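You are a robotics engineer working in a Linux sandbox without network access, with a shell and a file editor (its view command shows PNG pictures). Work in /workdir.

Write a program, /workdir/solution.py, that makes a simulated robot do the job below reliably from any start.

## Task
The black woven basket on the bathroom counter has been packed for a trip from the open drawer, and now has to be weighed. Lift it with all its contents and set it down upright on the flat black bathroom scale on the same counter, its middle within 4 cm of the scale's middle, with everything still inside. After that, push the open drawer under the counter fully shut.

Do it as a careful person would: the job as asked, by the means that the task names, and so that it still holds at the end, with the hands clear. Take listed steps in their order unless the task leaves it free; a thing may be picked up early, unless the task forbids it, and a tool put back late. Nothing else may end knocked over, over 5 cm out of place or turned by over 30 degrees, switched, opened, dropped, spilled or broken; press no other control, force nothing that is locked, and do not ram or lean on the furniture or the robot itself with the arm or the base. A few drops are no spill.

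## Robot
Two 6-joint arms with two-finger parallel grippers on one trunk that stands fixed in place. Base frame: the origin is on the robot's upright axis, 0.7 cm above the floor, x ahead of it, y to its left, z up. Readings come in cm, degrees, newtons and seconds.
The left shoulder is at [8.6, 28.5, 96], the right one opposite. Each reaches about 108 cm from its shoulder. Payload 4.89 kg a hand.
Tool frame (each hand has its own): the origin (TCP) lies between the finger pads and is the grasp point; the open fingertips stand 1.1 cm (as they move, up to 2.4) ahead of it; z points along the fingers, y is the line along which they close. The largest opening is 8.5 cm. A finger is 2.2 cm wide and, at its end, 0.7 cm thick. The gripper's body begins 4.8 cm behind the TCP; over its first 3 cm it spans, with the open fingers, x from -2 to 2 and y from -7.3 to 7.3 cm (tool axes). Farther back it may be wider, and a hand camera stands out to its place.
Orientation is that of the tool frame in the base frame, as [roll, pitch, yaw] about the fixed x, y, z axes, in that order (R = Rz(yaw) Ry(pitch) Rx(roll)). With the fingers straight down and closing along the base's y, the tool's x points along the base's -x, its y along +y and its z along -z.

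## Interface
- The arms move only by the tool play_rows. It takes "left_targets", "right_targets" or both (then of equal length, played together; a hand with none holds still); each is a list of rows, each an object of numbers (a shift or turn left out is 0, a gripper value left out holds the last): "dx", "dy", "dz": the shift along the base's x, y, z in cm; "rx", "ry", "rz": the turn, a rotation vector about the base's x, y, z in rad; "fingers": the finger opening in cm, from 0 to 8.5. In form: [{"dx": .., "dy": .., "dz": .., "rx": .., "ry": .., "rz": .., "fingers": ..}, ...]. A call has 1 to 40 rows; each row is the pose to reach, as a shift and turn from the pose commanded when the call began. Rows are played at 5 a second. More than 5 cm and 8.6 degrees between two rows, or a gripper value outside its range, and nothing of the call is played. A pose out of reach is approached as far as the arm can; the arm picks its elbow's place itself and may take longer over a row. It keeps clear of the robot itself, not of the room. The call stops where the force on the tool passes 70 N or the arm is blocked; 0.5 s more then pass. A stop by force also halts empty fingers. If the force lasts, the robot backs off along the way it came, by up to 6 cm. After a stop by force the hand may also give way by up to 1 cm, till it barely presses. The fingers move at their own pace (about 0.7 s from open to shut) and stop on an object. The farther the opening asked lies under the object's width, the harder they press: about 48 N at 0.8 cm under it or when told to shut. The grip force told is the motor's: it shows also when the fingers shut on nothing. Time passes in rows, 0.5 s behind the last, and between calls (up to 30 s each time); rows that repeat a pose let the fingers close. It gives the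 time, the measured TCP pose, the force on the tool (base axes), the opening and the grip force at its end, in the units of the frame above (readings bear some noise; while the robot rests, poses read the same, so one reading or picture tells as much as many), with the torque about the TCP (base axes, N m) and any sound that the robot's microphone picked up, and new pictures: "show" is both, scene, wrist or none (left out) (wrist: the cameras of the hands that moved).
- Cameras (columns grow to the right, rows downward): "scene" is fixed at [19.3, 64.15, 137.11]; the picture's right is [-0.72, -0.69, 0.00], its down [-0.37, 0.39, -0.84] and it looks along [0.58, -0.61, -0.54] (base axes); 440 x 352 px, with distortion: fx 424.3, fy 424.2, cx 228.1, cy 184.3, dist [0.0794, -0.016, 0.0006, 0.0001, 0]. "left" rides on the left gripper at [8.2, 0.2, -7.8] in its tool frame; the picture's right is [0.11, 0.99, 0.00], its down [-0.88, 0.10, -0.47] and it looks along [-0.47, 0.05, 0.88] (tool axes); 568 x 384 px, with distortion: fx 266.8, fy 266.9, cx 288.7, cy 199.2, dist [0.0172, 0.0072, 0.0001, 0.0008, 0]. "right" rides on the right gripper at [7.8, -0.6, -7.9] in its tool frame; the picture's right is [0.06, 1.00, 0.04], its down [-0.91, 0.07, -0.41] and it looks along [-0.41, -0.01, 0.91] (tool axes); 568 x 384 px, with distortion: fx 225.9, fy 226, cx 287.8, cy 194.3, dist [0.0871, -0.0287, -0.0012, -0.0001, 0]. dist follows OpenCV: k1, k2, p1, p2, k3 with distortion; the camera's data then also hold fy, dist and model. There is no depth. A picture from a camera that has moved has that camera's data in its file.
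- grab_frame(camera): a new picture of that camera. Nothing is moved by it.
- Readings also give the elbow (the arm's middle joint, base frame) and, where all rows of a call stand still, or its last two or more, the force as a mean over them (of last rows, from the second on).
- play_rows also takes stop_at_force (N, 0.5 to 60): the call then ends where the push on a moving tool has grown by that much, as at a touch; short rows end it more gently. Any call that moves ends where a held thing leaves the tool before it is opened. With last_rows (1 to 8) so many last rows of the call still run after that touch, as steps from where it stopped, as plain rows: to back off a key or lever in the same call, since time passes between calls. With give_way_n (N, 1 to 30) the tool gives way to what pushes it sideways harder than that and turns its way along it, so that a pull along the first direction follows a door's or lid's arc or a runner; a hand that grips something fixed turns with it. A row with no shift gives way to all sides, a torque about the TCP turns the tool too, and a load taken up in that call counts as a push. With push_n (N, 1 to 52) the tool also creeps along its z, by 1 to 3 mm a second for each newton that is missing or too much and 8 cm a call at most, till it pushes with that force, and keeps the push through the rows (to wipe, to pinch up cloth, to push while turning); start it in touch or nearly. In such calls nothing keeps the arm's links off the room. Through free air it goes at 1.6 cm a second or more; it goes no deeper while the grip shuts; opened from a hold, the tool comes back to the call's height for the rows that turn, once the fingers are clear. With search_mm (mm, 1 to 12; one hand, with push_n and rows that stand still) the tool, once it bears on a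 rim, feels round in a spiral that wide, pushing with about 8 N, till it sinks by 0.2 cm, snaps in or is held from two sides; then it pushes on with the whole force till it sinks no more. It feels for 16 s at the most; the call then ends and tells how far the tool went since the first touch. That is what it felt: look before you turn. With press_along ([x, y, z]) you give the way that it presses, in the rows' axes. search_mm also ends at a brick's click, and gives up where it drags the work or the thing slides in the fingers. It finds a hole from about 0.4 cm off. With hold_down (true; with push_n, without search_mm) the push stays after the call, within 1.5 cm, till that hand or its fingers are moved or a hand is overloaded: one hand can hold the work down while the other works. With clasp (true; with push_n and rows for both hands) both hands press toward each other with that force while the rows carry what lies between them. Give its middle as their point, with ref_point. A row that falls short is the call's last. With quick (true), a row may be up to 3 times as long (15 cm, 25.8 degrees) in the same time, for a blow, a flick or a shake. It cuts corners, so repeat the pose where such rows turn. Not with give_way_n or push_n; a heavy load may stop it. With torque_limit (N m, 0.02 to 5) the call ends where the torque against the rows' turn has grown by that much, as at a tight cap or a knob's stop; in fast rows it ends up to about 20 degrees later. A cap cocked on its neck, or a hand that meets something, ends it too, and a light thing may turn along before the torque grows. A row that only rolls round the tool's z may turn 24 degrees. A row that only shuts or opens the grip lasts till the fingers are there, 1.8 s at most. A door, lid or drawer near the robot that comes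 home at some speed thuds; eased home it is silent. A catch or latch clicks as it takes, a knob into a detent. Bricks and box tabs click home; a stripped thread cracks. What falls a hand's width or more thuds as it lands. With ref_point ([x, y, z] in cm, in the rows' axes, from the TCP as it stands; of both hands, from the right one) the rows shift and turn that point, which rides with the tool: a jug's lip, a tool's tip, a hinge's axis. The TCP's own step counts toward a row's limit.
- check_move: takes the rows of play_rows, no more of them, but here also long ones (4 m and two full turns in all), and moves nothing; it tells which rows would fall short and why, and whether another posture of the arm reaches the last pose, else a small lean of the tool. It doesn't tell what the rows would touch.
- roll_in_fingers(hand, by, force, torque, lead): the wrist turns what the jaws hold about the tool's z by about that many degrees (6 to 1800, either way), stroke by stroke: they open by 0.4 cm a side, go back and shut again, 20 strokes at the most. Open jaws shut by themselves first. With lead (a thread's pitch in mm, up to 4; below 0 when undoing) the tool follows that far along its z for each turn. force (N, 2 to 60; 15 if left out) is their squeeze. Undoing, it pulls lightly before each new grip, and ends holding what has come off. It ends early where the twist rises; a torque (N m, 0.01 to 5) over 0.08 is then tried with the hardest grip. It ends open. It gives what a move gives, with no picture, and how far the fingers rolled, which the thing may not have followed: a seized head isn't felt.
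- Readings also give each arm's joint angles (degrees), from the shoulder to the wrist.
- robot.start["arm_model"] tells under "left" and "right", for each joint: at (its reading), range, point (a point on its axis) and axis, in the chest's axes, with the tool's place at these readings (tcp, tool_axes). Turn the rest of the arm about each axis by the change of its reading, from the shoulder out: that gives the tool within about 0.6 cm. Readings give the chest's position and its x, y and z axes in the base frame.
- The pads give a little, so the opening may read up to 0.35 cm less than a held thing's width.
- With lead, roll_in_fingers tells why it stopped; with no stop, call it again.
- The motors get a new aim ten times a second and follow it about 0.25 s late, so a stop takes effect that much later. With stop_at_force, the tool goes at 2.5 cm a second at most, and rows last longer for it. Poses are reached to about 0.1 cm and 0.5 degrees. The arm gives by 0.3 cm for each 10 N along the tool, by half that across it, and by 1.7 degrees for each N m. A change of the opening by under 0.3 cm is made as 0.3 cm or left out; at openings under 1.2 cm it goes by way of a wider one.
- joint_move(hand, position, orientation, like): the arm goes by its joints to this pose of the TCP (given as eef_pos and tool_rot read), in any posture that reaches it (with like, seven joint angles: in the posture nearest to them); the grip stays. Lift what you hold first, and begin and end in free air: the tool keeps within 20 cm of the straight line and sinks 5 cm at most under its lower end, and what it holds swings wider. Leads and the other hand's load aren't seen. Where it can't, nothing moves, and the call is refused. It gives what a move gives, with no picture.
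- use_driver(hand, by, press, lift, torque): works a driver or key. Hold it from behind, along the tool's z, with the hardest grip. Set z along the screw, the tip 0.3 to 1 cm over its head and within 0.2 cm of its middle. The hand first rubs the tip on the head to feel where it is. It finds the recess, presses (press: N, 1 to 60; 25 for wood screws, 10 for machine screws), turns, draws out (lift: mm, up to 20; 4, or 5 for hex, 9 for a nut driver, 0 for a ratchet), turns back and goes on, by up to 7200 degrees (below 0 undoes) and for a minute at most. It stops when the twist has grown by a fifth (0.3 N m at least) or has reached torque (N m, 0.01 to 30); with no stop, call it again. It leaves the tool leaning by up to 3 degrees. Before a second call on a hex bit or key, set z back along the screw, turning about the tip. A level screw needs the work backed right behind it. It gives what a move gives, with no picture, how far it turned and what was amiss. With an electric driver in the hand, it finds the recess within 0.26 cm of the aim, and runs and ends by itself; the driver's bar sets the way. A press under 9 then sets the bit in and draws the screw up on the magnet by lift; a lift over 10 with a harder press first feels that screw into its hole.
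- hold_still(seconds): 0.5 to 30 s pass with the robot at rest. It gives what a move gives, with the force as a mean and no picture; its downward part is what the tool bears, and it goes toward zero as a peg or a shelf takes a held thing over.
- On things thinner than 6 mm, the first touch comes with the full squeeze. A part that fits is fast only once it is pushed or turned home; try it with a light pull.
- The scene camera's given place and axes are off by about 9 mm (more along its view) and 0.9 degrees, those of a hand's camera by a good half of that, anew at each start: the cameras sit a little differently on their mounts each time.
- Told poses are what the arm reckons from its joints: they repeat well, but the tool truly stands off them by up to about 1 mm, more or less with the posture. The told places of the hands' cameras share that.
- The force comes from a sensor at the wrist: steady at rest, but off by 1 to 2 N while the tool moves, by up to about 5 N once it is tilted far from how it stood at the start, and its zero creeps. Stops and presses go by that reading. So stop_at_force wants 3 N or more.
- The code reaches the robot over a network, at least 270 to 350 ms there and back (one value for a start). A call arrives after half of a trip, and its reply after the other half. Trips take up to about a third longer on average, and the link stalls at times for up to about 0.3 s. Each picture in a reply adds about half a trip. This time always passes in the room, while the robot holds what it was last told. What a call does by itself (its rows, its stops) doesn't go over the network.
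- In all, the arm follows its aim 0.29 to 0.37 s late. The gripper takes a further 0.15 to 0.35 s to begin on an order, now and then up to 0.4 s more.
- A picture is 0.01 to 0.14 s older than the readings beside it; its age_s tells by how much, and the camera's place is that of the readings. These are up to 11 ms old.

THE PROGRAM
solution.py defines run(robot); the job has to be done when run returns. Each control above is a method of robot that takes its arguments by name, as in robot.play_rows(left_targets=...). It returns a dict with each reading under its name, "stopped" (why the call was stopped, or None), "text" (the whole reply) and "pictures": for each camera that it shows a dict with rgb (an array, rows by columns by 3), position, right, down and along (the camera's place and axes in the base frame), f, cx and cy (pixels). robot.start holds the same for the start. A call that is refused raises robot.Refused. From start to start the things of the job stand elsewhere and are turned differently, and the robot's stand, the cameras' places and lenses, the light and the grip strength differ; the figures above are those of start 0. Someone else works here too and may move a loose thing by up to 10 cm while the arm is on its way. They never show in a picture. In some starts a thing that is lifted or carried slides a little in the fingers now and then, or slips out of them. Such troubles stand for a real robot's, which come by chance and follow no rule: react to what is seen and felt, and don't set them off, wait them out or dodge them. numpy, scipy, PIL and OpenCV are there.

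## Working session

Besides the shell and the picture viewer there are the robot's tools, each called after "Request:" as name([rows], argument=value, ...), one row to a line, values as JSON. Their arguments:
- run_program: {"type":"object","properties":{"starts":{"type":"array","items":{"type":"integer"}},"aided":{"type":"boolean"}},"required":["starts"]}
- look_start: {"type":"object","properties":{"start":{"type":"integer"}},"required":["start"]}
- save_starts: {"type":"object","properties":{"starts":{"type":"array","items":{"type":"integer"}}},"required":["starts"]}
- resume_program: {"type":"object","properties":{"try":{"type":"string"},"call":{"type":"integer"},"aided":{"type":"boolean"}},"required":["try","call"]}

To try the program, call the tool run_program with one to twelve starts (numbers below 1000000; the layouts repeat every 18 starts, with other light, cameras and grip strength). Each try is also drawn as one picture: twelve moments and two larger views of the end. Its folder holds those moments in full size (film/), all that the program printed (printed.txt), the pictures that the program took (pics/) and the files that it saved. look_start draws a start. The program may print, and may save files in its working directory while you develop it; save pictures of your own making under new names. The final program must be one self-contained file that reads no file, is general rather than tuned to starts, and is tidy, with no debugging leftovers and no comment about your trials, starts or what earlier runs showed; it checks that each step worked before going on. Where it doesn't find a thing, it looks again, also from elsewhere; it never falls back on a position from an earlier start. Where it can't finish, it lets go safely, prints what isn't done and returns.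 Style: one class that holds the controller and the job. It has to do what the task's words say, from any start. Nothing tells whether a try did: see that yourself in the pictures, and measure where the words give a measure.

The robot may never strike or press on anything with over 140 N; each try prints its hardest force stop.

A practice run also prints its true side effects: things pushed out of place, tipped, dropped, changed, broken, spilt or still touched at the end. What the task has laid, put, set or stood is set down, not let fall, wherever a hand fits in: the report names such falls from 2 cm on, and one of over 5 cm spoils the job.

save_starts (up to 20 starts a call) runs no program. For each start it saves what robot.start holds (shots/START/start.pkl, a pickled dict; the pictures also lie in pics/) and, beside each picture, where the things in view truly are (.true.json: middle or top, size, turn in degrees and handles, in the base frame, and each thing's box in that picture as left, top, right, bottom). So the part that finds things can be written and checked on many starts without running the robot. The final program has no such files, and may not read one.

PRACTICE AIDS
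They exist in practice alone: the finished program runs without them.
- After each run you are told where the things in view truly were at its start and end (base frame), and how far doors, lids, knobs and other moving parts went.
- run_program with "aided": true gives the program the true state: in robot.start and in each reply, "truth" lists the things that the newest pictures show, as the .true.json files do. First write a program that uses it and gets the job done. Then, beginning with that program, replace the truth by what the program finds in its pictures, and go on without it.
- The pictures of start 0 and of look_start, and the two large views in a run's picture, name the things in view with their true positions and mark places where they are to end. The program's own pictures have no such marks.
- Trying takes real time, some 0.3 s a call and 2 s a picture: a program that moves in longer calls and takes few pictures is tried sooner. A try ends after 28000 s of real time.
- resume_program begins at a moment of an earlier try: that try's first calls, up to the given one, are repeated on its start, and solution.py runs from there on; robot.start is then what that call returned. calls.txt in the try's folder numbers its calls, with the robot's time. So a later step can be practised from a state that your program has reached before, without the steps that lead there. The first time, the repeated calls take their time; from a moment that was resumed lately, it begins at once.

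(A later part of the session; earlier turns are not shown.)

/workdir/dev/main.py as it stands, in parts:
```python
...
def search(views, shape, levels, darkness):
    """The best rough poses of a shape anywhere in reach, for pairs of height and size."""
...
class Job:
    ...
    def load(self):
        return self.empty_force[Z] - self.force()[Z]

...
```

Request:
run_program(starts=[224,225,226,227,228,229,230,231,232,233,234,235])

```text
start 224: the program ran to its end; ended at 145 s after 57 calls; force stops 0; side effects: none; picture: runs/036_start224/film.png
truly, at the start (base frame, cm): black woven basket middle [76.6, -17.6, 81.8], turned -180.0 degrees; bathroom scale pan top [86.1, 23.8, 77.8], turned -102.0 degrees; top far right counter drawer middle [77.8, 14.5, 56.8], slid to 9.31 (shut 0.0, open 35.4); vapor rub box middle [75.5, -23.8, 84.8], turned -172.0 degrees; blotting papers box middle [76.4, -13.0, 82.0], turned -94.0 degrees; hairbrush middle [79.4, -13.1, 84.9], turned 84.0 degrees; heat patches box middle [76.6, -13.9, 78.3], turned -90.0 degrees; cotton balls box middle [76.6, -23.8, 79.3], turned -180.0 degrees; room spray can middle [72.8, -40.1, 86.6], turned -95.0 degrees; bathroom scale middle [84.4, 24.2, 76.6], turned -102.0 degrees
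truly, at the end (base frame, cm): black woven basket middle [85.0, 23.7, 84.0], turned 166.0 degrees; top far right counter drawer middle [87.2, 14.5, 56.8], slid to -0.0 (shut 0.0, open 35.4); cotton balls box middle [83.6, 17.8, 81.5], turned 167.0 degrees; bathroom scale middle [84.4, 24.2, 76.6], turned -102.0 degrees; vapor rub box middle [82.5, 18.1, 87.1], turned 175.0 degrees; nail brush middle [86.1, 15.2, 53.4], turned -92.0 degrees; pumice stone middle [85.3, 5.1, 53.4], turned -91.0 degrees; heat patches box middle [85.9, 27.4, 80.6], turned -103.0 degrees; pin tin lid middle [85.8, 24.1, 53.4], turned to -0.0 degrees (shut 0.0, open 110.0); blotting papers box middle [85.9, 28.3, 84.3], turned -107.0 degrees; room spray can middle [72.8, -40.1, 86.6], turned -95.0 degrees
truly, parts that move: top far right counter drawer slides from 0 (shut) to 354 (open) mm: 93.1 at the start, -0 to 93.1 on the way, -0 at the end; left arm of the red reading glasses turns from 0 (shut) to 80 (open) degrees: 0 at the start, 0 to 0 on the way, 0 at the end; right arm of the red reading glasses turns from 0 (shut) to 80 (open) degrees: 0 at the start, 0 to 0 on the way, 0 at the end; pin tin lid turns from 0 (shut) to 110 (open) degrees: -0 at the start, -0 to -0 on the way, -0 at the end; soap dispenser pump slides from 0 (shut) to 12 (open) mm: -0 at the start, -0 to -0 on the way, -0 at the end; pin tin lid turns from 0 (shut) to 110 (open) degrees: -0 at the start, -0 to -0 on the way, -0 at the end; pin tin lid turns from 0 (shut) to 110 (open) degrees: -0 at the start, -0 to -0 on the way, -0 at the end; middle far right counter drawer slides from 0 (shut) to 354 (open) mm: 0 at the start, 0 to 0 on the way, 0 at the end
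The basket stands on the scale and the drawer is shut.

start 225: the program ran to its end; ended at 135 s after 53 calls; force stops 0; side effects: none; picture: runs/036_start225/film.png
truly, at the start (base frame, cm): black woven basket middle [74.4, -29.6, 92.4], turned 178.0 degrees; bathroom scale pan top [90.0, 14.2, 87.8], turned -115.0 degrees; top far right counter drawer middle [79.7, 7.7, 64.2], slid to 10.47 (shut 0.0, open 39.8); vapor rub box middle [72.9, -36.4, 95.8], turned -174.0 degrees; blotting papers box middle [74.4, -24.3, 92.7], turned -96.0 degrees; hairbrush middle [77.8, -24.6, 95.9], turned 82.0 degrees; cotton balls box middle [74.1, -36.5, 89.5], turned 178.0 degrees; room spray can middle [68.1, -52.9, 97.8], turned -100.0 degrees; heat patches box middle [74.6, -25.4, 88.5], turned -92.0 degrees; body mist can middle [77.8, -53.9, 96.7], turned -115.0 degrees; scent refill can middle [92.6, -51.4, 97.3], turned -110.0 degrees; basin stopper middle [94.3, -26.2, 86.7], turned -152.0 degrees; tanning mousse can middle [67.0, -69.3, 95.9], turned -125.0 degrees; bathroom scale middle [88.3, 15.0, 86.6], turned -115.0 degrees; soap dispenser pump middle [104.9, -16.3, 101.9], slid to -0.0 (shut 0.0, open 1.4)
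truly, at the end (base frame, cm): black woven basket middle [88.3, 13.9, 94.9], turned 152.0 degrees; top far right counter drawer middle [90.1, 6.7, 64.2], slid to 0.0 (shut 0.0, open 39.8); room spray can middle [68.1, -52.9, 97.8], turned -100.0 degrees; body mist can middle [77.8, -53.9, 96.7], turned -115.0 degrees; cotton balls box middle [85.1, 7.8, 92.0], turned 152.0 degrees; tanning mousse can middle [67.0, -69.3, 95.9], turned -125.0 degrees; bathroom scale middle [88.3, 15.0, 86.6], turned -115.0 degrees; vapor rub box middle [83.9, 8.5, 98.3], turned 160.0 degrees; left arm of the red reading glasses middle [72.8, -63.0, 87.7], turned to 0.0 degrees (shut 0.0, open 80.0); heat patches box middle [90.3, 17.6, 91.0], turned -118.0 degrees
truly, parts that move: top far right counter drawer slides from 0 (shut) to 398 (open) mm: 104.7 at the start, -0 to 104.8 on the way, 0 at the end; soap dispenser pump slides from 0 (shut) to 14 (open) mm: -0 at the start, -0 to -0 on the way, -0 at the end; left arm of the red reading glasses turns from 0 (shut) to 80 (open) degrees: 0 at the start, 0 to 0 on the way, 0 at the end; right arm of the red reading glasses turns from 0 (shut) to 80 (open) degrees: 0 at the start, 0 to 0 on the way, 0 at the end; pin tin lid turns from 0 (shut) to 110 (open) degrees: -0 at the start, -0 to -0 on the way, -0 at the end; pin tin lid turns from 0 (shut) to 110 (open) degrees: -0 at the start, -0 to -0 on the way, -0 at the end; pin tin lid turns from 0 (shut) to 110 (open) degrees: -0 at the start, -0 to -0 on the way, -0 at the end; pin tin lid turns from 0 (shut) to 110 (open) degrees: -0 at the start, -0 to -0 on the way, -0 at the end
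The basket stands on the scale and the drawer is shut.

start 226: the program ran to its end; ended at 140 s after 54 calls; force stops 0; side effects: none; picture: runs/036_start226/film.png
truly, at the start (base frame, cm): black woven basket middle [72.3, -21.9, 85.5], turned -179.0 degrees; bathroom scale pan top [80.6, 30.6, 81.3], turned -102.0 degrees; top far right counter drawer middle [72.4, 12.9, 59.5], slid to 9.67 (shut 0.0, open 36.8); vapor rub box middle [71.3, -28.3, 88.6], turned -171.0 degrees; blotting papers box middle [72.0, -17.0, 85.7], turned -93.0 degrees; hairbrush middle [75.1, -17.1, 88.7], turned 85.0 degrees; heat patches box middle [72.2, -18.0, 81.9], turned -89.0 degrees; cotton balls box middle [72.4, -28.2, 82.8], turned -179.0 degrees; room spray can middle [69.1, -44.0, 90.5], turned -93.0 degrees; body mist can middle [78.1, -43.8, 89.5], turned -108.0 degrees; bathroom scale middle [78.9, 30.9, 80.1], turned -102.0 degrees; scent refill can middle [91.4, -39.7, 90.0], turned -103.0 degrees
truly, at the end (base frame, cm): black woven basket middle [79.6, 30.3, 87.8], turned 167.0 degrees; top far right counter drawer middle [82.1, 13.2, 59.5], slid to -0.0 (shut 0.0, open 36.8); room spray can middle [69.1, -44.0, 90.5], turned -93.0 degrees; cotton balls box middle [78.1, 24.1, 85.2], turned 167.0 degrees; vapor rub box middle [77.0, 24.4, 91.0], turned 175.0 degrees; nail brush middle [81.0, 13.9, 56.0], turned -90.0 degrees; pumice stone middle [80.5, 3.4, 56.0], turned -90.0 degrees; body mist can middle [78.1, -43.8, 89.5], turned -108.0 degrees; bathroom scale middle [78.9, 30.9, 80.1], turned -102.0 degrees; pin tin lid middle [80.3, 23.1, 55.9], turned to -0.0 degrees (shut 0.0, open 110.0); tanning mousse can middle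 [70.2, -59.1, 88.7], turned -118.0 degrees
truly, parts that move: top far right counter drawer slides from 0 (shut) to 368 (open) mm: 96.7 at the start, -0 to 96.7 on the way, -0 at the end; soap dispenser pump slides from 0 (shut) to 13 (open) mm: -0 at the start, -0 to -0 on the way, -0 at the end; left arm of the red reading glasses turns from 0 (shut) to 80 (open) degrees: 0 at the start, 0 to 0 on the way, 0 at the end; right arm of the red reading glasses turns from 0 (shut) to 80 (open) degrees: 0 at the start, 0 to 0 on the way, 0 at the end; pin tin lid turns from 0 (shut) to 110 (open) degrees: -0 at the start, -0 to -0 on the way, -0 at the end; pin tin lid turns from 0 (shut) to 110 (open) degrees: -0 at the start, -0 to -0 on the way, -0 at the end; pin tin lid turns from 0 (shut) to 110 (open) degrees: -0 at the start, -0 to -0 on the way, -0 at the end; pin tin lid turns from 0 (shut) to 110 (open) degrees: -0 at the start, -0 to -0 on the way, -0 at the end
The basket stands on the scale and the drawer is shut.

start 227: the program ran to its end; ended at 140 s after 53 calls; force stops 0; side effects: none; picture: runs/036_start227/film.png
truly, at the start (base frame, cm): black woven basket middle [68.4, -27.0, 81.3], turned 176.0 degrees; bathroom scale pan top [79.6, 14.2, 77.3], turned -93.0 degrees; top far right counter drawer middle [71.3, 6.2, 56.5], slid to 9.21 (shut 0.0, open 35.0); vapor rub box middle [66.9, -33.0, 84.3], turned -176.0 degrees; blotting papers box middle [68.6, -22.4, 81.5], turned -98.0 degrees; hairbrush middle [71.5, -22.7, 84.4], turned 80.0 degrees; heat patches box middle [68.7, -23.3, 77.8], turned -94.0 degrees; cotton balls box middle [68.0, -33.1, 78.7], turned 176.0 degrees; room spray can middle [63.3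, -47.4, 86.0], turned -98.0 degrees; bathroom scale middle [77.9, 14.3, 76.2], turned -93.0 degrees; body mist can middle [71.9, -48.0, 85.1], turned -113.0 degrees
truly, at the end (base frame, cm): black woven basket middle [78.3, 14.3, 83.5], turned 176.0 degrees; top far right counter drawer middle [80.4, 5.7, 56.5], slid to 0.0 (shut 0.0, open 35.0); bathroom scale middle [77.9, 14.3, 76.2], turned -93.0 degrees; cotton balls box middle [77.8, 8.2, 80.9], turned 176.0 degrees; vapor rub box middle [76.7, 8.3, 86.5], turned -176.0 degrees; heat patches box middle [78.5, 18.0, 80.0], turned -94.0 degrees; nail brush middle [79.5, 6.5, 53.1], turned -95.0 degrees; room spray can middle [63.3, -47.4, 86.0], turned -98.0 degrees; blotting papers box middle [78.4, 18.9, 83.7], turned -98.0 degrees; pin tin lid middle [79.6, 15.2, 53.1], turned to -0.0 degrees (shut 0.0, open 110.0); pumice stone middle [78.5, -4.6, 53.1], turned -91.0 degrees; body mist can middle [71.9, -48.0, 85.1], turned -113.0 degrees; hairbrush middle [81.4, 18.6, 86.6], turned 80.0 degrees
truly, parts that move: top far right counter drawer slides from 0 (shut) to 350 (open) mm: 92.1 at the start, -0 to 92.1 on the way, 0 at the end; soap dispenser pump slides from 0 (shut) to 12 (open) mm: -0 at the start, -0 to -0 on the way, -0 at the end; left arm of the red reading glasses turns from 0 (shut) to 80 (open) degrees: 0 at the start, 0 to 0 on the way, 0 at the end; right arm of the red reading glasses turns from 0 (shut) to 80 (open) degrees: 0 at the start, 0 to 0 on the way, 0 at the end; pin tin lid turns from 0 (shut) to 110 (open) degrees: -0 at the start, -0 to -0 on the way, -0 at the end; pin tin lid turns from 0 (shut) to 110 (open) degrees: -0 at the start, -0 to -0 on the way, -0 at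 the end; pin tin lid turns from 0 (shut) to 110 (open) degrees: -0 at the start, -0 to -0 on the way, -0 at the end; middle far right counter drawer slides from 0 (shut) to 350 (open) mm: 0 at the start, 0 to 0 on the way, 0 at the end
The basket stands on the scale and the drawer is shut.

start 228: the program ran to its end; ended at 120 s after 49 calls; force stops 0; side effects: none; picture: runs/036_start228/film.png
truly, at the start (base frame, cm): black woven basket middle [77.0, -13.9, 86.2], turned -178.0 degrees; bathroom scale pan top [87.2, 20.2, 81.9], turned -89.0 degrees; top far right counter drawer middle [78.6, 19.9, 59.9], slid to 9.75 (shut 0.0, open 37.0); vapor rub box middle [76.1, -20.4, 89.3], turned -170.0 degrees; blotting papers box middle [76.6, -9.1, 86.4], turned -92.0 degrees; hairbrush middle [79.7, -9.0, 89.4], turned 86.0 degrees; heat patches box middle [76.8, -10.0, 82.5], turned -88.0 degrees; cotton balls box middle [77.2, -20.3, 83.5], turned -178.0 degrees; room spray can middle [74.3, -37.3, 91.2], turned -94.0 degrees; body mist can middle [83.4, -37.2, 90.2], turned -109.0 degrees
truly, at the end (base frame, cm): black woven basket middle [86.6, 19.9, 88.5], turned -180.0 degrees; top far right counter drawer middle [88.4, 20.1, 59.9], slid to 0.0 (shut 0.0, open 37.0); bathroom scale middle [85.5, 20.1, 80.7], turned -89.0 degrees; heat patches box middle [86.9, 23.4, 84.8], turned -92.0 degrees; room spray can middle [74.3, -37.3, 91.2], turned -94.0 degrees; cotton balls box middle [86.6, 13.2, 85.8], turned 179.0 degrees; blotting papers box middle [86.7, 24.4, 88.7], turned -96.0 degrees; vapor rub box middle [85.4, 13.2, 91.7], turned -173.0 degrees; tanning mousse can middle [75.1, -52.5, 89.4], turned -119.0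 degrees; body mist can middle [83.4, -37.2, 90.2], turned -109.0 degrees
truly, parts that move: top far right counter drawer slides from 0 (shut) to 370 (open) mm: 97.5 at the start, -0 to 97.5 on the way, 0 at the end; left arm of the red reading glasses turns from 0 (shut) to 80 (open) degrees: 0 at the start, 0 to 0 on the way, 0 at the end; right arm of the red reading glasses turns from 0 (shut) to 80 (open) degrees: 0 at the start, 0 to 0 on the way, 0 at the end; soap dispenser pump slides from 0 (shut) to 13 (open) mm: -0 at the start, -0 to -0 on the way, -0 at the end; pin tin lid turns from 0 (shut) to 110 (open) degrees: -0 at the start, -0 to -0 on the way, -0 at the end; middle far right counter drawer slides from 0 (shut) to 370 (open) mm: 0 at the start, 0 to 0 on the way, 0 at the end
The basket stands on the scale and the drawer is shut.

start 229: the program ran to its end; ended at 126 s after 49 calls; force stops 0; side effects: none; picture: runs/036_start229/film.png
truly, at the start (base frame, cm): black woven basket middle [75.9, -18.9, 95.5], turned -180.0 degrees; bathroom scale pan top [82.3, 23.6, 90.9], turned -86.0 degrees; top far right counter drawer middle [76.4, 20.3, 66.8], slid to 10.66 (shut 0.0, open 40.5); bathroom scale middle [80.4, 23.5, 89.6], turned -86.0 degrees; tanning mousse can middle [74.3, -59.1, 99.1], turned -118.0 degrees; room spray can middle [73.1, -42.4, 101.0], turned -93.0 degrees
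truly, at the end (base frame, cm): black woven basket middle [80.9, 23.6, 98.1], turned -177.0 degrees; top far right counter drawer middle [87.1, 20.7, 66.8], slid to -0.0 (shut 0.0, open 40.5); room spray can middle [73.1, -42.4, 101.0], turned -93.0 degrees; tanning mousse can middle [74.3, -59.1, 99.1], turned -118.0 degrees; bathroom scale middle [80.4, 23.5, 89.6], turned -86.0 degrees; body mist can middle [83.0, -42.1, 99.9], turned -108.0 degrees; heat patches box middle [80.6, 27.8, 94.1], turned -87.0 degrees; cotton balls box middle [81.3, 16.5, 95.1], turned -177.0 degrees; blotting papers box middle [80.3, 28.9, 98.3], turned -91.0 degrees; vapor rub box middle [80.0, 16.4, 101.5], turned -169.0 degrees; left arm of the red reading glasses middle [79.2, -52.0, 90.8], turned to 0.0 degrees (shut 0.0, open 80.0)
truly, parts that move: top far right counter drawer slides from 0 (shut) to 405 (open) mm: 106.6 at the start, -0 to 106.6 on the way, -0 at the end; left arm of the red reading glasses turns from 0 (shut) to 80 (open) degrees: 0 at the start, 0 to 0 on the way, 0 at the end; soap dispenser pump slides from 0 (shut) to 14 (open) mm: -0 at the start, -0 to -0 on the way, -0 at the end; right arm of the red reading glasses turns from 0 (shut) to 80 (open) degrees: 0 at the start, 0 to 0 on the way, 0 at the end; pin tin lid turns from 0 (shut) to 110 (open) degrees: -0 at the start, -0 to -0 on the way, -0 at the end; pin tin lid turns from 0 (shut) to 110 (open) degrees: -0 at the start, -0 to -0 on the way, -0 at the end; pin tin lid turns from 0 (shut) to 110 (open) degrees: -0 at the start, -0 to -0 on the way, -0 at the end; pin tin lid turns from 0 (shut) to 110 (open) degrees: -0 at the start, -0 to -0 on the way, -0 at the end
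The basket stands on the scale and the drawer is shut.

start 230: the program ran to its end; ended at 140 s after 53 calls; force stops 0; side effects: none; picture: runs/036_start230/film.png
truly, at the start (base frame, cm): black woven basket middle [78.2, -20.3, 83.6], turned -177.0 degrees; bathroom scale pan top [84.9, 31.2, 79.6], turned -98.0 degrees; top far right counter drawer middle [78.3, 12.2, 58.5], slid to 9.33 (shut 0.0, open 35.5); bathroom scale middle [83.2, 31.4, 78.5], turned -98.0 degrees; vapor rub box middle [77.4, -26.5, 86.7], turned -169.0 degrees; soaking bowl middle [77.5, 68.2, 80.4], turned -177.0 degrees; blotting papers box middle [77.7, -15.6, 83.9], turned -91.0 degrees; hairbrush middle [80.7, -15.5, 86.8], turned 87.0 degrees; silver ring middle [95.6, 53.8, 78.0], turned -177.0 degrees; room spray can middle [76.3, -42.7, 88.4], turned -92.0 degrees; cotton balls box middle [78.5, -26.4, 81.1], turned -177.0 degrees; heat patches box middle [78.0, -16.5, 80.1], turned -87.0 degrees; jewelry dish middle [97.3, 58.1, 78.0], turned -177.0 degrees; gold ring middle [99.8, 54.1, 77.9], turned -177.0 degrees; gold bangle middle [97.2, 60.0, 78.0], turned -177.0 degrees; ultrasonic cleaner start button middle [106.4, 45.6, 82.2], slid to -0.0 (shut 0.0, open 0.3)
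truly, at the end (base frame, cm): black woven basket middle [83.9, 31.2, 85.9], turned 172.0 degrees; top far right counter drawer middle [87.6, 12.7, 58.5], slid to -0.0 (shut 0.0, open 35.5); cotton balls box middle [83.0, 25.1, 83.3], turned 172.0 degrees; vapor rub box middle [81.8, 25.3, 88.9], turned 180.0 degrees; bathroom scale middle [83.2, 31.4, 78.5], turned -98.0 degrees; pin tin lid middle [85.7, 22.2, 55.1], turned to -0.0 degrees (shut 0.0, open 110.0); nail brush middle [88.2, 13.4, 55.1], turned -110.0 degrees; room spray can middle [76.3, -42.7, 88.4], turned -92.0 degrees; heat patches box middle [84.5, 34.9, 82.4], turned -98.0 degrees
truly, parts that move: top far right counter drawer slides from 0 (shut) to 355 (open) mm: 93.3 at the start, 0 to 93.3 on the way, -0 at the end; ultrasonic cleaner start button slides from 0 (shut) to 3 (open) mm: -0 at the start, -0 to -0 on the way, -0 at the end; soap dispenser pump slides from 0 (shut) to 12 (open) mm: -0 at the start, -0 to -0 on the way, -0 at the end; left arm of the red reading glasses turns from 0 (shut) to 80 (open) degrees: -0 at the start, -0 to -0 on the way, -0 at the end; right arm of the red reading glasses turns from 0 (shut) to 80 (open) degrees: 0 at the start, 0 to 0 on the way, 0 at the end; pin tin lid turns from 0 (shut) to 110 (open) degrees: -0 at the start, -0 to -0 on the way, -0 at the end; pin tin lid turns from 0 (shut) to 110 (open) degrees: -0 at the start, -0 to -0 on the way, -0 at the end; pin tin lid turns from 0 (shut) to 110 (open) degrees: -0 at the start, -0 to -0 on the way, -0 at the end
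The basket stands on the scale and the drawer is shut.

start 231: the program ran to its end; ended at 128 s after 54 calls; force stops 0; side effects: none; picture: runs/036_start231/film.png
truly, at the start (base frame, cm): black woven basket middle [79.6, -14.9, 92.8], turned -174.0 degrees; bathroom scale pan top [81.3, 27.6, 88.3], turned -64.0 degrees; top far right counter drawer middle [77.6, 23.0, 64.6], slid to 10.47 (shut 0.0, open 39.8); vapor rub box middle [79.0, -21.9, 96.2], turned -166.0 degrees; blotting papers box middle [78.9, -9.7, 93.1], turned -88.0 degrees; hairbrush middle [82.2, -9.5, 96.3], turned 90.0 degrees; heat patches box middle [79.2, -10.8, 88.9], turned -84.0 degrees; cotton balls box middle [80.2, -21.8, 89.9], turned -174.0 degrees; room spray can middle [78.8, -38.6, 98.2], turned -89.0 degrees; bathroom scale middle [79.6, 26.8, 87.0], turned -64.0 degrees; body mist can middle [88.5, -37.6, 97.2], turned -104.0 degrees
truly, at the end (base frame, cm): black woven basket middle [79.6, 27.2, 95.3], turned -154.0 degrees; top far right counter drawer middle [88.0, 24.2, 64.6], slid to -0.0 (shut 0.0, open 39.8); bathroom scale middle [79.6, 26.8, 87.0], turned -64.0 degrees; heat patches box middle [77.8, 31.0, 91.4], turned -64.0 degrees; room spray can middle [78.8, -38.6, 98.2], turned -89.0 degrees; blotting papers box middle [77.2, 31.8, 95.6], turned -68.0 degrees; cotton balls box middle [82.6, 21.0, 92.4], turned -154.0 degrees; vapor rub box middle [81.5, 20.4, 98.7], turned -146.0 degrees; tanning mousse can middle [81.1, -54.9, 96.3], turned -114.0 degrees; hairbrush middle [80.3, 33.2, 98.8], turned 110.0 degrees; nail brush middle [86.8, 24.8, 60.8], turned -86.0 degrees; pin tin lid middle [85.3, 34.7, 60.8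], turned to -0.0 degrees (shut 0.0, open 110.0); body mist can middle [88.5, -37.6, 97.2], turned -104.0 degrees; pumice stone middle [88.8, 13.0, 60.8], turned -71.0 degrees
truly, parts that move: top far right counter drawer slides from 0 (shut) to 398 (open) mm: 104.7 at the start, -0 to 104.7 on the way, -0 at the end; left arm of the red reading glasses turns from 0 (shut) to 80 (open) degrees: 0 at the start, 0 to 0 on the way, 0 at the end; soap dispenser pump slides from 0 (shut) to 14 (open) mm: -0 at the start, -0 to -0 on the way, -0 at the end; right arm of the red reading glasses turns from 0 (shut) to 80 (open) degrees: 0 at the start, 0 to 0 on the way, 0 at the end; pin tin lid turns from 0 (shut) to 110 (open) degrees: -0 at the start, -0 to -0 on the way, -0 at the end; pin tin lid turns from 0 (shut) to 110 (open) degrees: -0 at the start, -0 to -0 on the way, -0 at the end; pin tin lid turns from 0 (shut) to 110 (open) degrees: -0 at the start, -0 to -0 on the way, -0 at the end; pin tin lid turns from 0 (shut) to 110 (open) degrees: -0 at the start, -0 to -0 on the way, -0 at the end
The basket stands on the scale and the drawer is shut.

start 232: the program ran to its end; ended at 125 s after 50 calls; force stops 0; side effects: none; picture: runs/036_start232/film.png
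truly, at the start (base frame, cm): black woven basket middle [74.7, -15.3, 82.9], turned 178.0 degrees; bathroom scale pan top [85.6, 26.5, 78.8], turned -108.0 degrees; top far right counter drawer middle [75.8, 17.3, 57.9], slid to 9.28 (shut 0.0, open 35.3); vapor rub box middle [73.4, -21.4, 85.9], turned -174.0 degrees; room spray can middle [71.8, -37.2, 87.7], turned -94.0 degrees; blotting papers box middle [74.6, -10.6, 83.1], turned -96.0 degrees; cotton balls box middle [74.5, -21.4, 80.3], turned 178.0 degrees; hairbrush middle [77.6, -10.8, 86.0], turned 82.0 degrees; heat patches box middle [74.8, -11.6, 79.4], turned -92.0 degrees; body mist can middle [80.4, -37.1, 86.7], turned -109.0 degrees; tanning mousse can middle [72.6, -51.8, 86.0], turned -119.0 degrees; left arm of the red reading glasses middle [77.0, -45.6, 78.7], turned to 0.0 degrees (shut 0.0, open 80.0); scent refill can middle [93.3, -33.4, 87.2], turned -104.0 degrees; bathroom scale middle [84.0, 27.0, 77.7], turned -108.0 degrees
truly, at the end (base frame, cm): black woven basket middle [83.5, 26.9, 85.1], turned 161.0 degrees; top far right counter drawer middle [85.1, 17.5, 57.9], slid to -0.0 (shut 0.0, open 35.3); cotton balls box middle [81.5, 21.1, 82.5], turned 161.0 degrees; vapor rub box middle [80.4, 21.4, 88.1], turned 169.0 degrees; bathroom scale middle [84.0, 27.0, 77.7], turned -108.0 degrees; heat patches box middle [84.7, 30.4, 81.6], turned -109.0 degrees; room spray can middle [71.8, -37.2, 87.7], turned -94.0 degrees; nail brush middle [86.2, 18.4, 54.5], turned -88.0 degrees; blotting papers box middle [84.8, 31.3, 85.3], turned -113.0 degrees; tanning mousse can middle [72.6, -51.8, 86.0], turned -119.0 degrees
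truly, parts that move: top far right counter drawer slides from 0 (shut) to 353 (open) mm: 92.8 at the start, 0 to 92.8 on the way, -0 at the end; left arm of the red reading glasses turns from 0 (shut) to 80 (open) degrees: 0 at the start, 0 to 0 on the way, 0 at the end; soap dispenser pump slides from 0 (shut) to 12 (open) mm: -0 at the start, -0 to -0 on the way, -0 at the end; right arm of the red reading glasses turns from 0 (shut) to 80 (open) degrees: 0 at the start, 0 to 0 on the way, 0 at the end; pin tin lid turns from 0 (shut) to 110 (open) degrees: -0 at the start, -0 to -0 on the way, -0 at the end; pin tin lid turns from 0 (shut) to 110 (open) degrees: -0 at the start, -0 to -0 on the way, -0 at the end; pin tin lid turns from 0 (shut) to 110 (open) degrees: -0 at the start, -0 to -0 on the way, -0 at the end; middle far right counter drawer slides from 0 (shut) to 353 (open) mm: 0 at the start, 0 to 0 on the way, 0 at the end
The basket stands on the scale and the drawer is shut.

start 233: the program ran to its end; ended at 141 s after 53 calls; force stops 0; side effects: none; picture: runs/036_start233/film.png
truly, at the start (base frame, cm): black woven basket middle [70.7, -29.9, 92.1], turned 180.0 degrees; bathroom scale pan top [86.5, 20.9, 87.6], turned -90.0 degrees; top far right counter drawer middle [75.2, 8.0, 64.1], slid to 10.39 (shut 0.0, open 39.5); blotting papers box middle [70.5, -24.7, 92.4], turned -94.0 degrees; hairbrush middle [73.8, -24.8, 95.6], turned 84.0 degrees; vapor rub box middle [69.4, -36.7, 95.5], turned -172.0 degrees; heat patches box middle [70.7, -25.7, 88.2], turned -90.0 degrees; bathroom scale middle [84.6, 20.9, 86.4], turned -90.0 degrees
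truly, at the end (base frame, cm): black woven basket middle [85.0, 20.9, 94.6], turned -180.0 degrees; top far right counter drawer middle [85.5, 7.1, 64.1], slid to 0.0 (shut 0.0, open 39.5); room spray can middle [64.4, -52.3, 97.5], turned -100.0 degrees; body mist can middle [74.0, -53.2, 96.4], turned -115.0 degrees; tanning mousse can middle [63.6, -68.6, 95.6], turned -125.0 degrees; bathroom scale middle [84.6, 20.9, 86.4], turned -90.0 degrees; nail brush middle [84.4, 8.0, 60.4], turned -97.0 degrees; left arm of the red reading glasses middle [69.2, -62.3, 87.5], turned to 0.0 degrees (shut 0.0, open 80.0); cotton balls box middle [85.0, 14.0, 91.8], turned -180.0 degrees; pin tin lid middle [84.9, 17.9, 60.4], turned to -0.0 degrees (shut 0.0, open 110.0); pumice stone middle [83.3, -4.4, 60.4], turned -115.0 degrees; vapor rub box middle [83.8, 14.0, 98.0], turned -172.0 degrees; scent refill can middle [88.7, -50.5, 97.0], turned -110.0 degrees; heat patches box middle [85.0, 25.0, 90.7], turned -90.0 degrees
truly, parts that move: top far right counter drawer slides from 0 (shut) to 395 (open) mm: 103.9 at the start, -0 to 103.9 on the way, 0 at the end; soap dispenser pump slides from 0 (shut) to 14 (open) mm: -0 at the start, -0 to -0 on the way, -0 at the end; left arm of the red reading glasses turns from 0 (shut) to 80 (open) degrees: 0 at the start, 0 to 0 on the way, 0 at the end; right arm of the red reading glasses turns from 0 (shut) to 80 (open) degrees: 0 at the start, 0 to 0 on the way, 0 at the end; pin tin lid turns from 0 (shut) to 110 (open) degrees: -0 at the start, -0 to -0 on the way, -0 at the end; pin tin lid turns from 0 (shut) to 110 (open) degrees: -0 at the start, -0 to -0 on the way, -0 at the end; pin tin lid turns from 0 (shut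) to 110 (open) degrees: -0 at the start, -0 to -0 on the way, -0 at the end; pin tin lid turns from 0 (shut) to 110 (open) degrees: -0 at the start, -0 to -0 on the way, -0 at the end
The basket stands on the scale and the drawer is shut.

start 234: the program ran to its end; ended at 137 s after 54 calls; force stops 0; side effects: none; picture: runs/036_start234/film.png
truly, at the start (base frame, cm): black woven basket middle [76.2, -14.6, 85.7], turned -176.0 degrees; bathroom scale pan top [79.2, 25.0, 81.4], turned -81.0 degrees; top far right counter drawer middle [74.9, 20.5, 59.5], slid to 9.73 (shut 0.0, open 37.0); vapor rub box middle [75.6, -21.1, 88.8], turned -168.0 degrees; blotting papers box middle [75.6, -9.8, 85.9], turned -90.0 degrees; hairbrush middle [78.7, -9.6, 88.9], turned 88.0 degrees; room spray can middle [74.1, -36.8, 90.7], turned -90.0 degrees; cotton balls box middle [76.7, -21.0, 83.0], turned -176.0 degrees; heat patches box middle [75.9, -10.7, 82.0], turned -86.0 degrees; body mist can middle [83.1, -36.2, 89.7], turned -105.0 degrees; bathroom scale middle [77.5, 24.7, 80.3], turned -81.0 degrees
truly, at the end (base frame, cm): black woven basket middle [78.0, 24.5, 88.0], turned -172.0 degrees; top far right counter drawer middle [84.6, 21.2, 59.5], slid to 0.0 (shut 0.0, open 37.0); bathroom scale middle [77.5, 24.7, 80.3], turned -81.0 degrees; heat patches box middle [77.5, 28.4, 84.4], turned -82.0 degrees; cotton balls box middle [78.9, 18.1, 85.3], turned -172.0 degrees; blotting papers box middle [77.2, 29.3, 88.2], turned -86.0 degrees; vapor rub box middle [77.7, 18.0, 91.2], turned -164.0 degrees; room spray can middle [74.1, -36.8, 90.7], turned -90.0 degrees; hairbrush middle [80.3, 29.6, 91.3], turned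 92.0 degrees; pin tin lid middle [82.5, 31.1, 55.9], turned to -0.0 degrees (shut 0.0, open 110.0); tanning mousse can middle [75.7, -52.0, 88.9], turned -115.0 degrees; nail brush middle [85.8, 22.1, 55.9], turned -113.0 degrees
truly, parts that move: top far right counter drawer slides from 0 (shut) to 370 (open) mm: 97.3 at the start, 0 to 97.6 on the way, 0 at the end; soap dispenser pump slides from 0 (shut) to 13 (open) mm: -0 at the start, -0 to -0 on the way, -0 at the end; left arm of the red reading glasses turns from 0 (shut) to 80 (open) degrees: -0 at the start, -0 to -0 on the way, -0 at the end; right arm of the red reading glasses turns from 0 (shut) to 80 (open) degrees: 0 at the start, 0 to 0 on the way, 0 at the end; pin tin lid turns from 0 (shut) to 110 (open) degrees: -0 at the start, -0 to -0 on the way, -0 at the end; pin tin lid turns from 0 (shut) to 110 (open) degrees: -0 at the start, -0 to -0 on the way, -0 at the end; pin tin lid turns from 0 (shut) to 110 (open) degrees: -0 at the start, -0 to -0 on the way, -0 at the end; pin tin lid turns from 0 (shut) to 110 (open) degrees: -0 at the start, -0 to -0 on the way, -0 at the end
The basket stands on the scale and the drawer is shut.

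start 235: the program ran to its end; ended at 135 s after 54 calls; force stops 0; side effects: none; picture: runs/036_start235/film.png
truly, at the start (base frame, cm): black woven basket middle [76.4, -28.1, 83.5], turned 169.0 degrees; bathroom scale pan top [89.2, 23.4, 79.4], turned -103.0 degrees; top far right counter drawer middle [79.0, 4.8, 58.4], slid to 9.3 (shut 0.0, open 35.3); vapor rub box middle [74.2, -33.9, 86.5], turned 177.0 degrees; blotting papers box middle [77.1, -23.5, 83.7], turned -105.0 degrees; hairbrush middle [80.0, -24.1, 86.6], turned 73.0 degrees; heat patches box middle [77.1, -24.4, 80.0], turned -101.0 degrees; cotton balls box middle [75.3, -34.1, 80.9], turned 169.0 degrees; room spray can middle [71.0, -49.4, 88.3], turned -98.0 degrees; bathroom scale middle [87.5, 23.8, 78.3], turned -103.0 degrees; body mist can middle [79.7, -49.9, 87.3], turned -113.0 degrees
truly, at the end (base frame, cm): black woven basket middle [87.9, 23.5, 85.7], turned 166.0 degrees; top far right counter drawer middle [88.3, 4.3, 58.4], slid to -0.0 (shut 0.0, open 35.3); cotton balls box middle [86.5, 17.5, 83.1], turned 166.0 degrees; nail brush middle [87.3, 5.1, 55.1], turned -95.0 degrees; pumice stone middle [86.0, -5.0, 55.1], turned -95.0 degrees; pin tin lid middle [87.5, 13.9, 55.0], turned to -0.0 degrees (shut 0.0, open 110.0); room spray can middle [71.0, -49.4, 88.3], turned -98.0 degrees; vapor rub box middle [85.4, 17.7, 88.7], turned 174.0 degrees; bathroom scale middle [87.5, 23.8, 78.3], turned -103.0 degrees; heat patches box middle [88.9, 27.1, 82.2], turned -104.0 degrees; body mist can middle [79.7, -49.9, 87.3], turned -113.0 degrees
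truly, parts that move: top far right counter drawer slides from 0 (shut) to 353 (open) mm: 93 at the start, -0 to 93 on the way, -0 at the end; soap dispenser pump slides from 0 (shut) to 12 (open) mm: -0 at the start, -0 to -0 on the way, -0 at the end; left arm of the red reading glasses turns from 0 (shut) to 80 (open) degrees: 0 at the start, 0 to 0 on the way, 0 at the end; right arm of the red reading glasses turns from 0 (shut) to 80 (open) degrees: 0 at the start, 0 to 0 on the way, 0 at the end; top right counter drawer slides from 0 (shut) to 353 (open) mm: 0 at the start, 0 to 0 on the way, 0 at the end; ultrasonic cleaner start button slides from 0 (shut) to 3 (open) mm: -0 at the start, -0 to -0 on the way, -0 at the end; pin tin lid turns from 0 (shut) to 110 (open) degrees: -0 at the start, -0 to -0 on the way, -0 at the end; pin tin lid turns from 0 (shut) to 110 (open) degrees: -0 at the start, -0 to -0 on the way, -0 at the end
The basket stands on the scale and the drawer is shut.
```

```bash
cd /workdir; python3 - <<'E'
import glob,re,pickle,numpy as np
for d in sorted(glob.glob('runs/036_*')):
    T=open(d+'/log.txt').read(); L=T.split('\n')
    cnt=lambda n:sum(1 for l in L if re.match(r'\d+ '+n,l))
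    loc=[(m[1][0],m[2],m[3]) for m in re.finditer(r'LOC (\w+) .*share ([\d.]+) score ([-\d.]+)',T)]
    R=pickle.load(open(d+'/rec.pkl','rb'))
    snd=[(i,x[:70]) for i,(n,k,r) in enumerate(R) for x in r.get('text','').split('\n') if re.search('heard|sound|thud|click',x)]
    fm=max(np.linalg.norm(r['left_contact_force']) for n,k,r in R if 'left_contact_force' in r)
    print(d[-3:],'straddle',cnt('straddle'),'carry',cnt('carry'),'push',cnt('push'),'none',T.count('NONE'),'minshare',min(loc,key=lambda x:x[1]),'minscore',min(loc,key=lambda x:x[2]),'F %.0f'%fm,snd)
E
grep -e carry -e set_down runs/036_start224/log.txt | cut -c1-150
```

```text
224 straddle 2 carry 6 push 3 none 0 minshare ('s', '0.87', '0.24') minscore ('s', '0.87', '0.24') F 9 []
225 straddle 3 carry 4 push 4 none 0 minshare ('s', '0.82', '0.28') minscore ('s', '0.82', '0.28') F 7 []
226 straddle 2 carry 2 push 4 none 0 minshare ('b', '0.92', '0.57') minscore ('s', '0.93', '0.35') F 8 []
227 straddle 2 carry 2 push 3 none 0 minshare ('s', '0.83', '0.34') minscore ('s', '0.83', '0.34') F 10 []
228 straddle 2 carry 2 push 3 none 0 minshare ('s', '0.82', '0.33') minscore ('b', '0.88', '0.32') F 6 []
229 straddle 2 carry 2 push 3 none 0 minshare ('s', '0.67', '0.25') minscore ('s', '0.67', '0.25') F 27 [(45, 'heard: thud')]
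230 straddle 2 carry 2 push 3 none 0 minshare ('b', '0.90', '0.49') minscore ('s', '0.90', '0.40') F 10 []
231 straddle 2 carry 2 push 4 none 0 minshare ('s', '0.71', '0.25') minscore ('s', '0.71', '0.25') F 9 []
232 straddle 2 carry 2 push 4 none 0 minshare ('b', '0.91', '0.51') minscore ('s', '0.96', '0.29') F 33 [(45, 'heard: thud')]
233 straddle 2 carry 2 push 3 none 0 minshare ('s', '0.84', '0.45') minscore ('s', '0.84', '0.45') F 8 []
234 straddle 2 carry 2 push 4 none 0 minshare ('s', '0.55', '0.23') minscore ('s', '0.55', '0.23') F 7 []
235 straddle 2 carry 2 push 4 none 0 minshare ('b', '0.88', '0.42') minscore ('s', '0.91', '0.38') F 22 []
20 carry_to_scale 39.2 [67.12, -18.58, 84.83] [-0.1, -0.3, -7.7] [0.02, 0.87, -0.01] 0.68 86.7  
21 carry_to_scale 41.2 [67.5, -16.98, 85.2] [0.0, -0.6, -7.5] [0.11, 0.89, 0.02] 0.68 87.1  stopped in row 3 (left hand): TOUCH
22 carry_to_scale 43.5 [67.53, -17.07, 85.72] [-0.2, -0.6, -7.5] [0.09, 0.88, 0.02] 0.68 86.8  
23 carry_to_scale 45.9 [68.04, -14.48, 85.55] [-0.8, -0.4, -3.5] [0.19, 0.3, 0.05] 1.04 4.2  stopped in row 4 (left hand): TOUCH
24 carry_to_scale 48.2 [68.0, -14.41, 86.11] [-0.4, -0.7, -7.5] [0.1, 0.86, 0.03] 0.68 87.0  
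25 carry_to_scale 65.5 [75.89, 25.06, 88.4] [0.0, -1.3, -7.5] [0.35, 0.87, 0.02] 0.68 86.5  
26 set_down_basket 68.3 [75.91, 25.03, 86.82] [-0.1, -0.9, -5.7] [0.53, 0.74, 0.02] 0.68 86.2  stopped in row 9 (left hand): TOUCH
27 set_down_basket 70.2 [75.92, 25.06, 86.8] [-0.2, -2.3, -0.1] [0.73, 0.56, -0.02] 0.68 86.7  
```

```bash
cd /workdir; for s in 229 232 235; do echo == $s; grep -e OPEN -e handle -e push_dr runs/036_start$s/log.txt | cut -c1-150; done; grep LOC runs/036_start234/log.txt; grep -n 'inspect_scale' runs/036_start234/log.txt | cut -c1-60
```

```text
== 229
  OPEN 10.77 (/k 9.80) handle [56.7, 19.66, 71.66]
36 grip_handle 88.6 [45.77, 19.33, 79.65] [0.2, 0.3, 0.5] [-0.06, 0.08, -0.01] 4.47 0.0  
38 grip_handle 91.8 [52.56, 19.46, 73.59] [-1.5, 0.1, -0.5] [0.01, -0.08, 0.03] 4.47 0.0  
39 grip_handle 95.6 [56.91, 19.73, 71.6] [-4.6, 1.2, -0.3] [-0.01, -0.14, 0.05] 4.47 0.0  
40 grip_handle 97.7 [57.0, 19.69, 71.61] [-1.2, -0.1, -0.5] [-0.01, -0.03, 0.06] 3.21 0.1  
41 grip_handle 99.8 [57.0, 19.69, 71.61] [-1.5, 0.1, -0.8] [-0.01, -0.09, 0.04] 2.19 0.0  
42 grip_handle 102.0 [56.97, 19.69, 71.53] [-2.0, 0.0, -1.8] [0.0, -0.06, 0.03] 1.41 0.6  
43 grip_handle 104.1 [56.93, 19.67, 71.33] [-3.2, 0.9, -1.6] [-0.43, -0.16, -0.46] 0.99 51.6  
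44 push_drawer 109.0 [63.98, 19.99, 71.33] [-3.1, 0.4, -5.5] [-0.11, -0.07, 0.77] 0.99 51.8  
45 push_drawer 113.3 [67.01, 20.12, 71.34] [26.7, 1.2, -2.4] [-0.21, 0.1, 0.18] 0.99 51.9  stopped in row 17 (left hand): TOUCH heard: thud
46 push_drawer 117.7 [67.15, 20.13, 71.34] [-3.2, 4.6, -1.7] [-0.33, -0.17, -0.63] 0.99 51.8  stopped in row 18 (left hand): TOUCH
47 release_handle 120.0 [67.15, 20.05, 71.39] [-1.6, 0.1, -0.7] [0.01, -0.1, 0.02] 3.57 0.0  
48 release_handle 123.2 [63.06, 19.95, 73.31] [-0.8, 0.3, -0.6] [0.01, -0.05, -0.01] 3.57 0.0  
49 release_handle 126.1 [45.66, 19.32, 79.64] [0.2, 0.8, 0.1] [-0.12, 0.03, 0.01] 4.56 0.1  
== 232
  OPEN 9.28 (/k 9.80) handle [58.44, 18.05, 61.69]
36 grip_handle 86.1 [47.44, 17.57, 69.63] [0.4, -0.5, 1.1] [0.05, 0.07, 0.01] 4.52 0.1  
38 grip_handle 89.3 [54.42, 17.98, 63.69] [0.4, -0.2, -0.5] [-0.04, -0.02, 0.01] 4.52 0.1  
39 grip_handle 92.8 [58.67, 18.09, 61.56] [-2.3, 0.0, 1.8] [-0.06, 0.0, -0.07] 4.52 0.6  
40 grip_handle 94.9 [58.64, 18.05, 61.49] [0.1, 0.4, 0.4] [-0.07, 0.1, -0.07] 3.23 0.1  
41 grip_handle 97.0 [58.64, 18.05, 61.49] [0.4, 0.2, 0.4] [-0.06, 0.12, -0.05] 2.24 0.0  
42 grip_handle 99.2 [58.72, 18.07, 61.67] [0.6, 0.3, 3.2] [-0.05, 0.05, -0.07] 1.43 1.2  
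43 grip_handle 101.7 [58.78, 18.07, 61.93] [-1.9, -4.5, 3.7] [0.59, 0.0, 1.27] 0.88 81.9  
44 push_drawer 105.8 [64.13, 18.16, 61.9] [-3.0, -7.1, 3.0] [0.59, 0.02, 1.28] 0.88 81.6  
45 push_drawer 110.4 [67.37, 18.28, 61.89] [32.8, -2.6, -2.1] [-0.11, 0.01, -0.11] 0.88 81.8  stopped in row 19 (left hand): TOUCH heard: thud
46 push_drawer 114.9 [67.53, 18.26, 61.92] [-0.8, -5.3, 1.8] [0.6, 0.04, 1.3] 0.88 82.0  stopped in row 19 (left hand): TOUCH
47 push_drawer 116.9 [67.55, 18.27, 61.91] [-2.9, -7.0, 1.7] [0.56, 0.08, 1.26] 0.88 81.7  stopped in row 6 (left hand): TOUCH
48 release_handle 119.2 [67.47, 18.43, 61.81] [-1.9, 0.7, -0.5] [-0.04, 0.08, -0.02] 3.54 0.0  
49 release_handle 122.2 [63.52, 18.31, 63.73] [1.0, 0.0, -0.1] [-0.05, 0.08, -0.03] 3.54 0.1  
50 release_handle 125.1 [47.36, 17.59, 69.66] [0.7, 0.1, 0.0] [-0.01, 0.1, -0.01] 4.52 0.1  
== 235
  OPEN 9.32 (/k 9.80) handle [62.32, 5.93, 62.38]
40 grip_handle 95.8 [51.38, 6.48, 70.38] [0.2, 0.9, 0.3] [-0.11, 0.02, 0.01] 4.52 0.1  
42 grip_handle 99.0 [58.2, 6.17, 64.3] [-0.3, -1.5, 1.7] [0.07, 0.16, 0.22] 4.52 0.1  
43 grip_handle 102.8 [62.54, 5.92, 62.28] [-3.0, -0.6, 2.9] [0.03, 0.03, 0.13] 4.56 0.5  
44 grip_handle 104.9 [62.65, 5.91, 62.28] [-0.3, -0.9, 1.7] [0.03, 0.16, 0.12] 3.24 0.0  
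45 grip_handle 107.0 [62.65, 5.91, 62.28] [-0.2, -0.7, 1.5] [0.02, 0.14, 0.1] 2.24 0.0  
46 grip_handle 109.2 [62.65, 5.91, 62.28] [-0.3, -0.7, 1.4] [0.01, 0.1, 0.09] 1.44 0.2  
47 grip_handle 111.3 [62.73, 5.89, 62.49] [0.0, 0.1, 4.1] [-0.32, 0.03, -0.3] 0.88 41.2  
48 push_drawer 115.5 [67.97, 5.62, 62.46] [-2.4, -2.1, 4.4] [-0.2, 0.0, 0.24] 0.88 40.7  
49 push_drawer 119.4 [70.63, 5.46, 62.46] [21.3, -5.9, 0.5] [0.11, 0.13, 0.6] 0.88 40.6  stopped in row 16 (left hand): TOUCH
50 push_drawer 123.6 [70.82, 5.48, 62.46] [-0.4, -1.0, 4.9] [-0.06, 0.23, 0.35] 0.88 40.9  stopped in row 17 (left hand): TOUCH
51 push_drawer 126.0 [70.83, 5.48, 62.46] [-1.1, -1.9, 1.9] [0.04, 0.08, 0.36] 0.88 41.3  stopped in row 7 (left hand): TOUCH
52 release_handle 128.3 [70.77, 5.55, 62.41] [-2.3, -1.4, 0.4] [0.05, 0.02, 0.16] 3.56 0.0  
53 release_handle 131.5 [66.79, 5.63, 64.27] [0.1, -1.6, 0.7] [0.08, 0.04, 0.21] 3.52 0.0  
54 release_handle 134.4 [51.32, 6.51, 70.34] [0.7, 0.9, -0.1] [-0.1, 0.1, 0.0] 4.52 0.0  
  LOC basket 2 [76.63, -14.59, 78.05, -0.0, 0.0, 4.74, 1.0] sight 0.84 share 0.97 score 1.15 
  LOC scale 2 [77.52, 23.75, 79.13, -0.01, 0.0, 8.28, 1.0] sight 0.89 share 0.96 score 1.10 
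  LOC basket 1 [76.07, -15.49, 79.5, -0.0, 0.0, 4.14, 1.0] sight 0.93 share 0.91 score 0.59 
  LOC basket 1 [77.9, 23.59, 81.73, -0.0, 0.0, 7.72, 1.0] sight 0.75 share 0.97 score 0.54 
  LOC scale 2 [77.3, 23.07, 80.25, -0.01, 0.01, 2.95, 1.0] sight 0.52 share 0.55 score 0.23 
  LOC drawer 2 [59.81, 19.31, 75.22, 0.0, -0.0, 4.07, 1.0] sight 0.89 share 1.00 score 0.72 
  LOC drawer 2 [59.69, 19.41, 75.44, 0.0, 0.0, 4.08, 1.0] sight 1.00 share 0.99 score 1.00 
22:29 inspect_scale 75.5 [57.57, 43.63, 115.1] [0.3, 0.1, 0.
```

```bash
cd /workdir; cp dev/main.py solution.py; python3 - <<'E'
import ast,re
src=open('solution.py').read(); t=ast.parse(src)
names=[n.name for n in ast.walk(t) if isinstance(n,ast.FunctionDef)]+[x.id for n in t.body if isinstance(n,ast.Assign) for x in ast.walk(n.targets[0]) if isinstance(x,ast.Name)]
print('unused:',[n for n in names if len(re.findall(r'\b'+n+r'\b',src))<2 and n!='__init__'])
print('long lines:',sum(len(l)>120 for l in src.split('\n')),'| file/truth use:',re.findall(r'\bopen\(|truth|pickle|imwrite',src))
E
```

```text
unused: []
long lines: 0 | file/truth use: []
```

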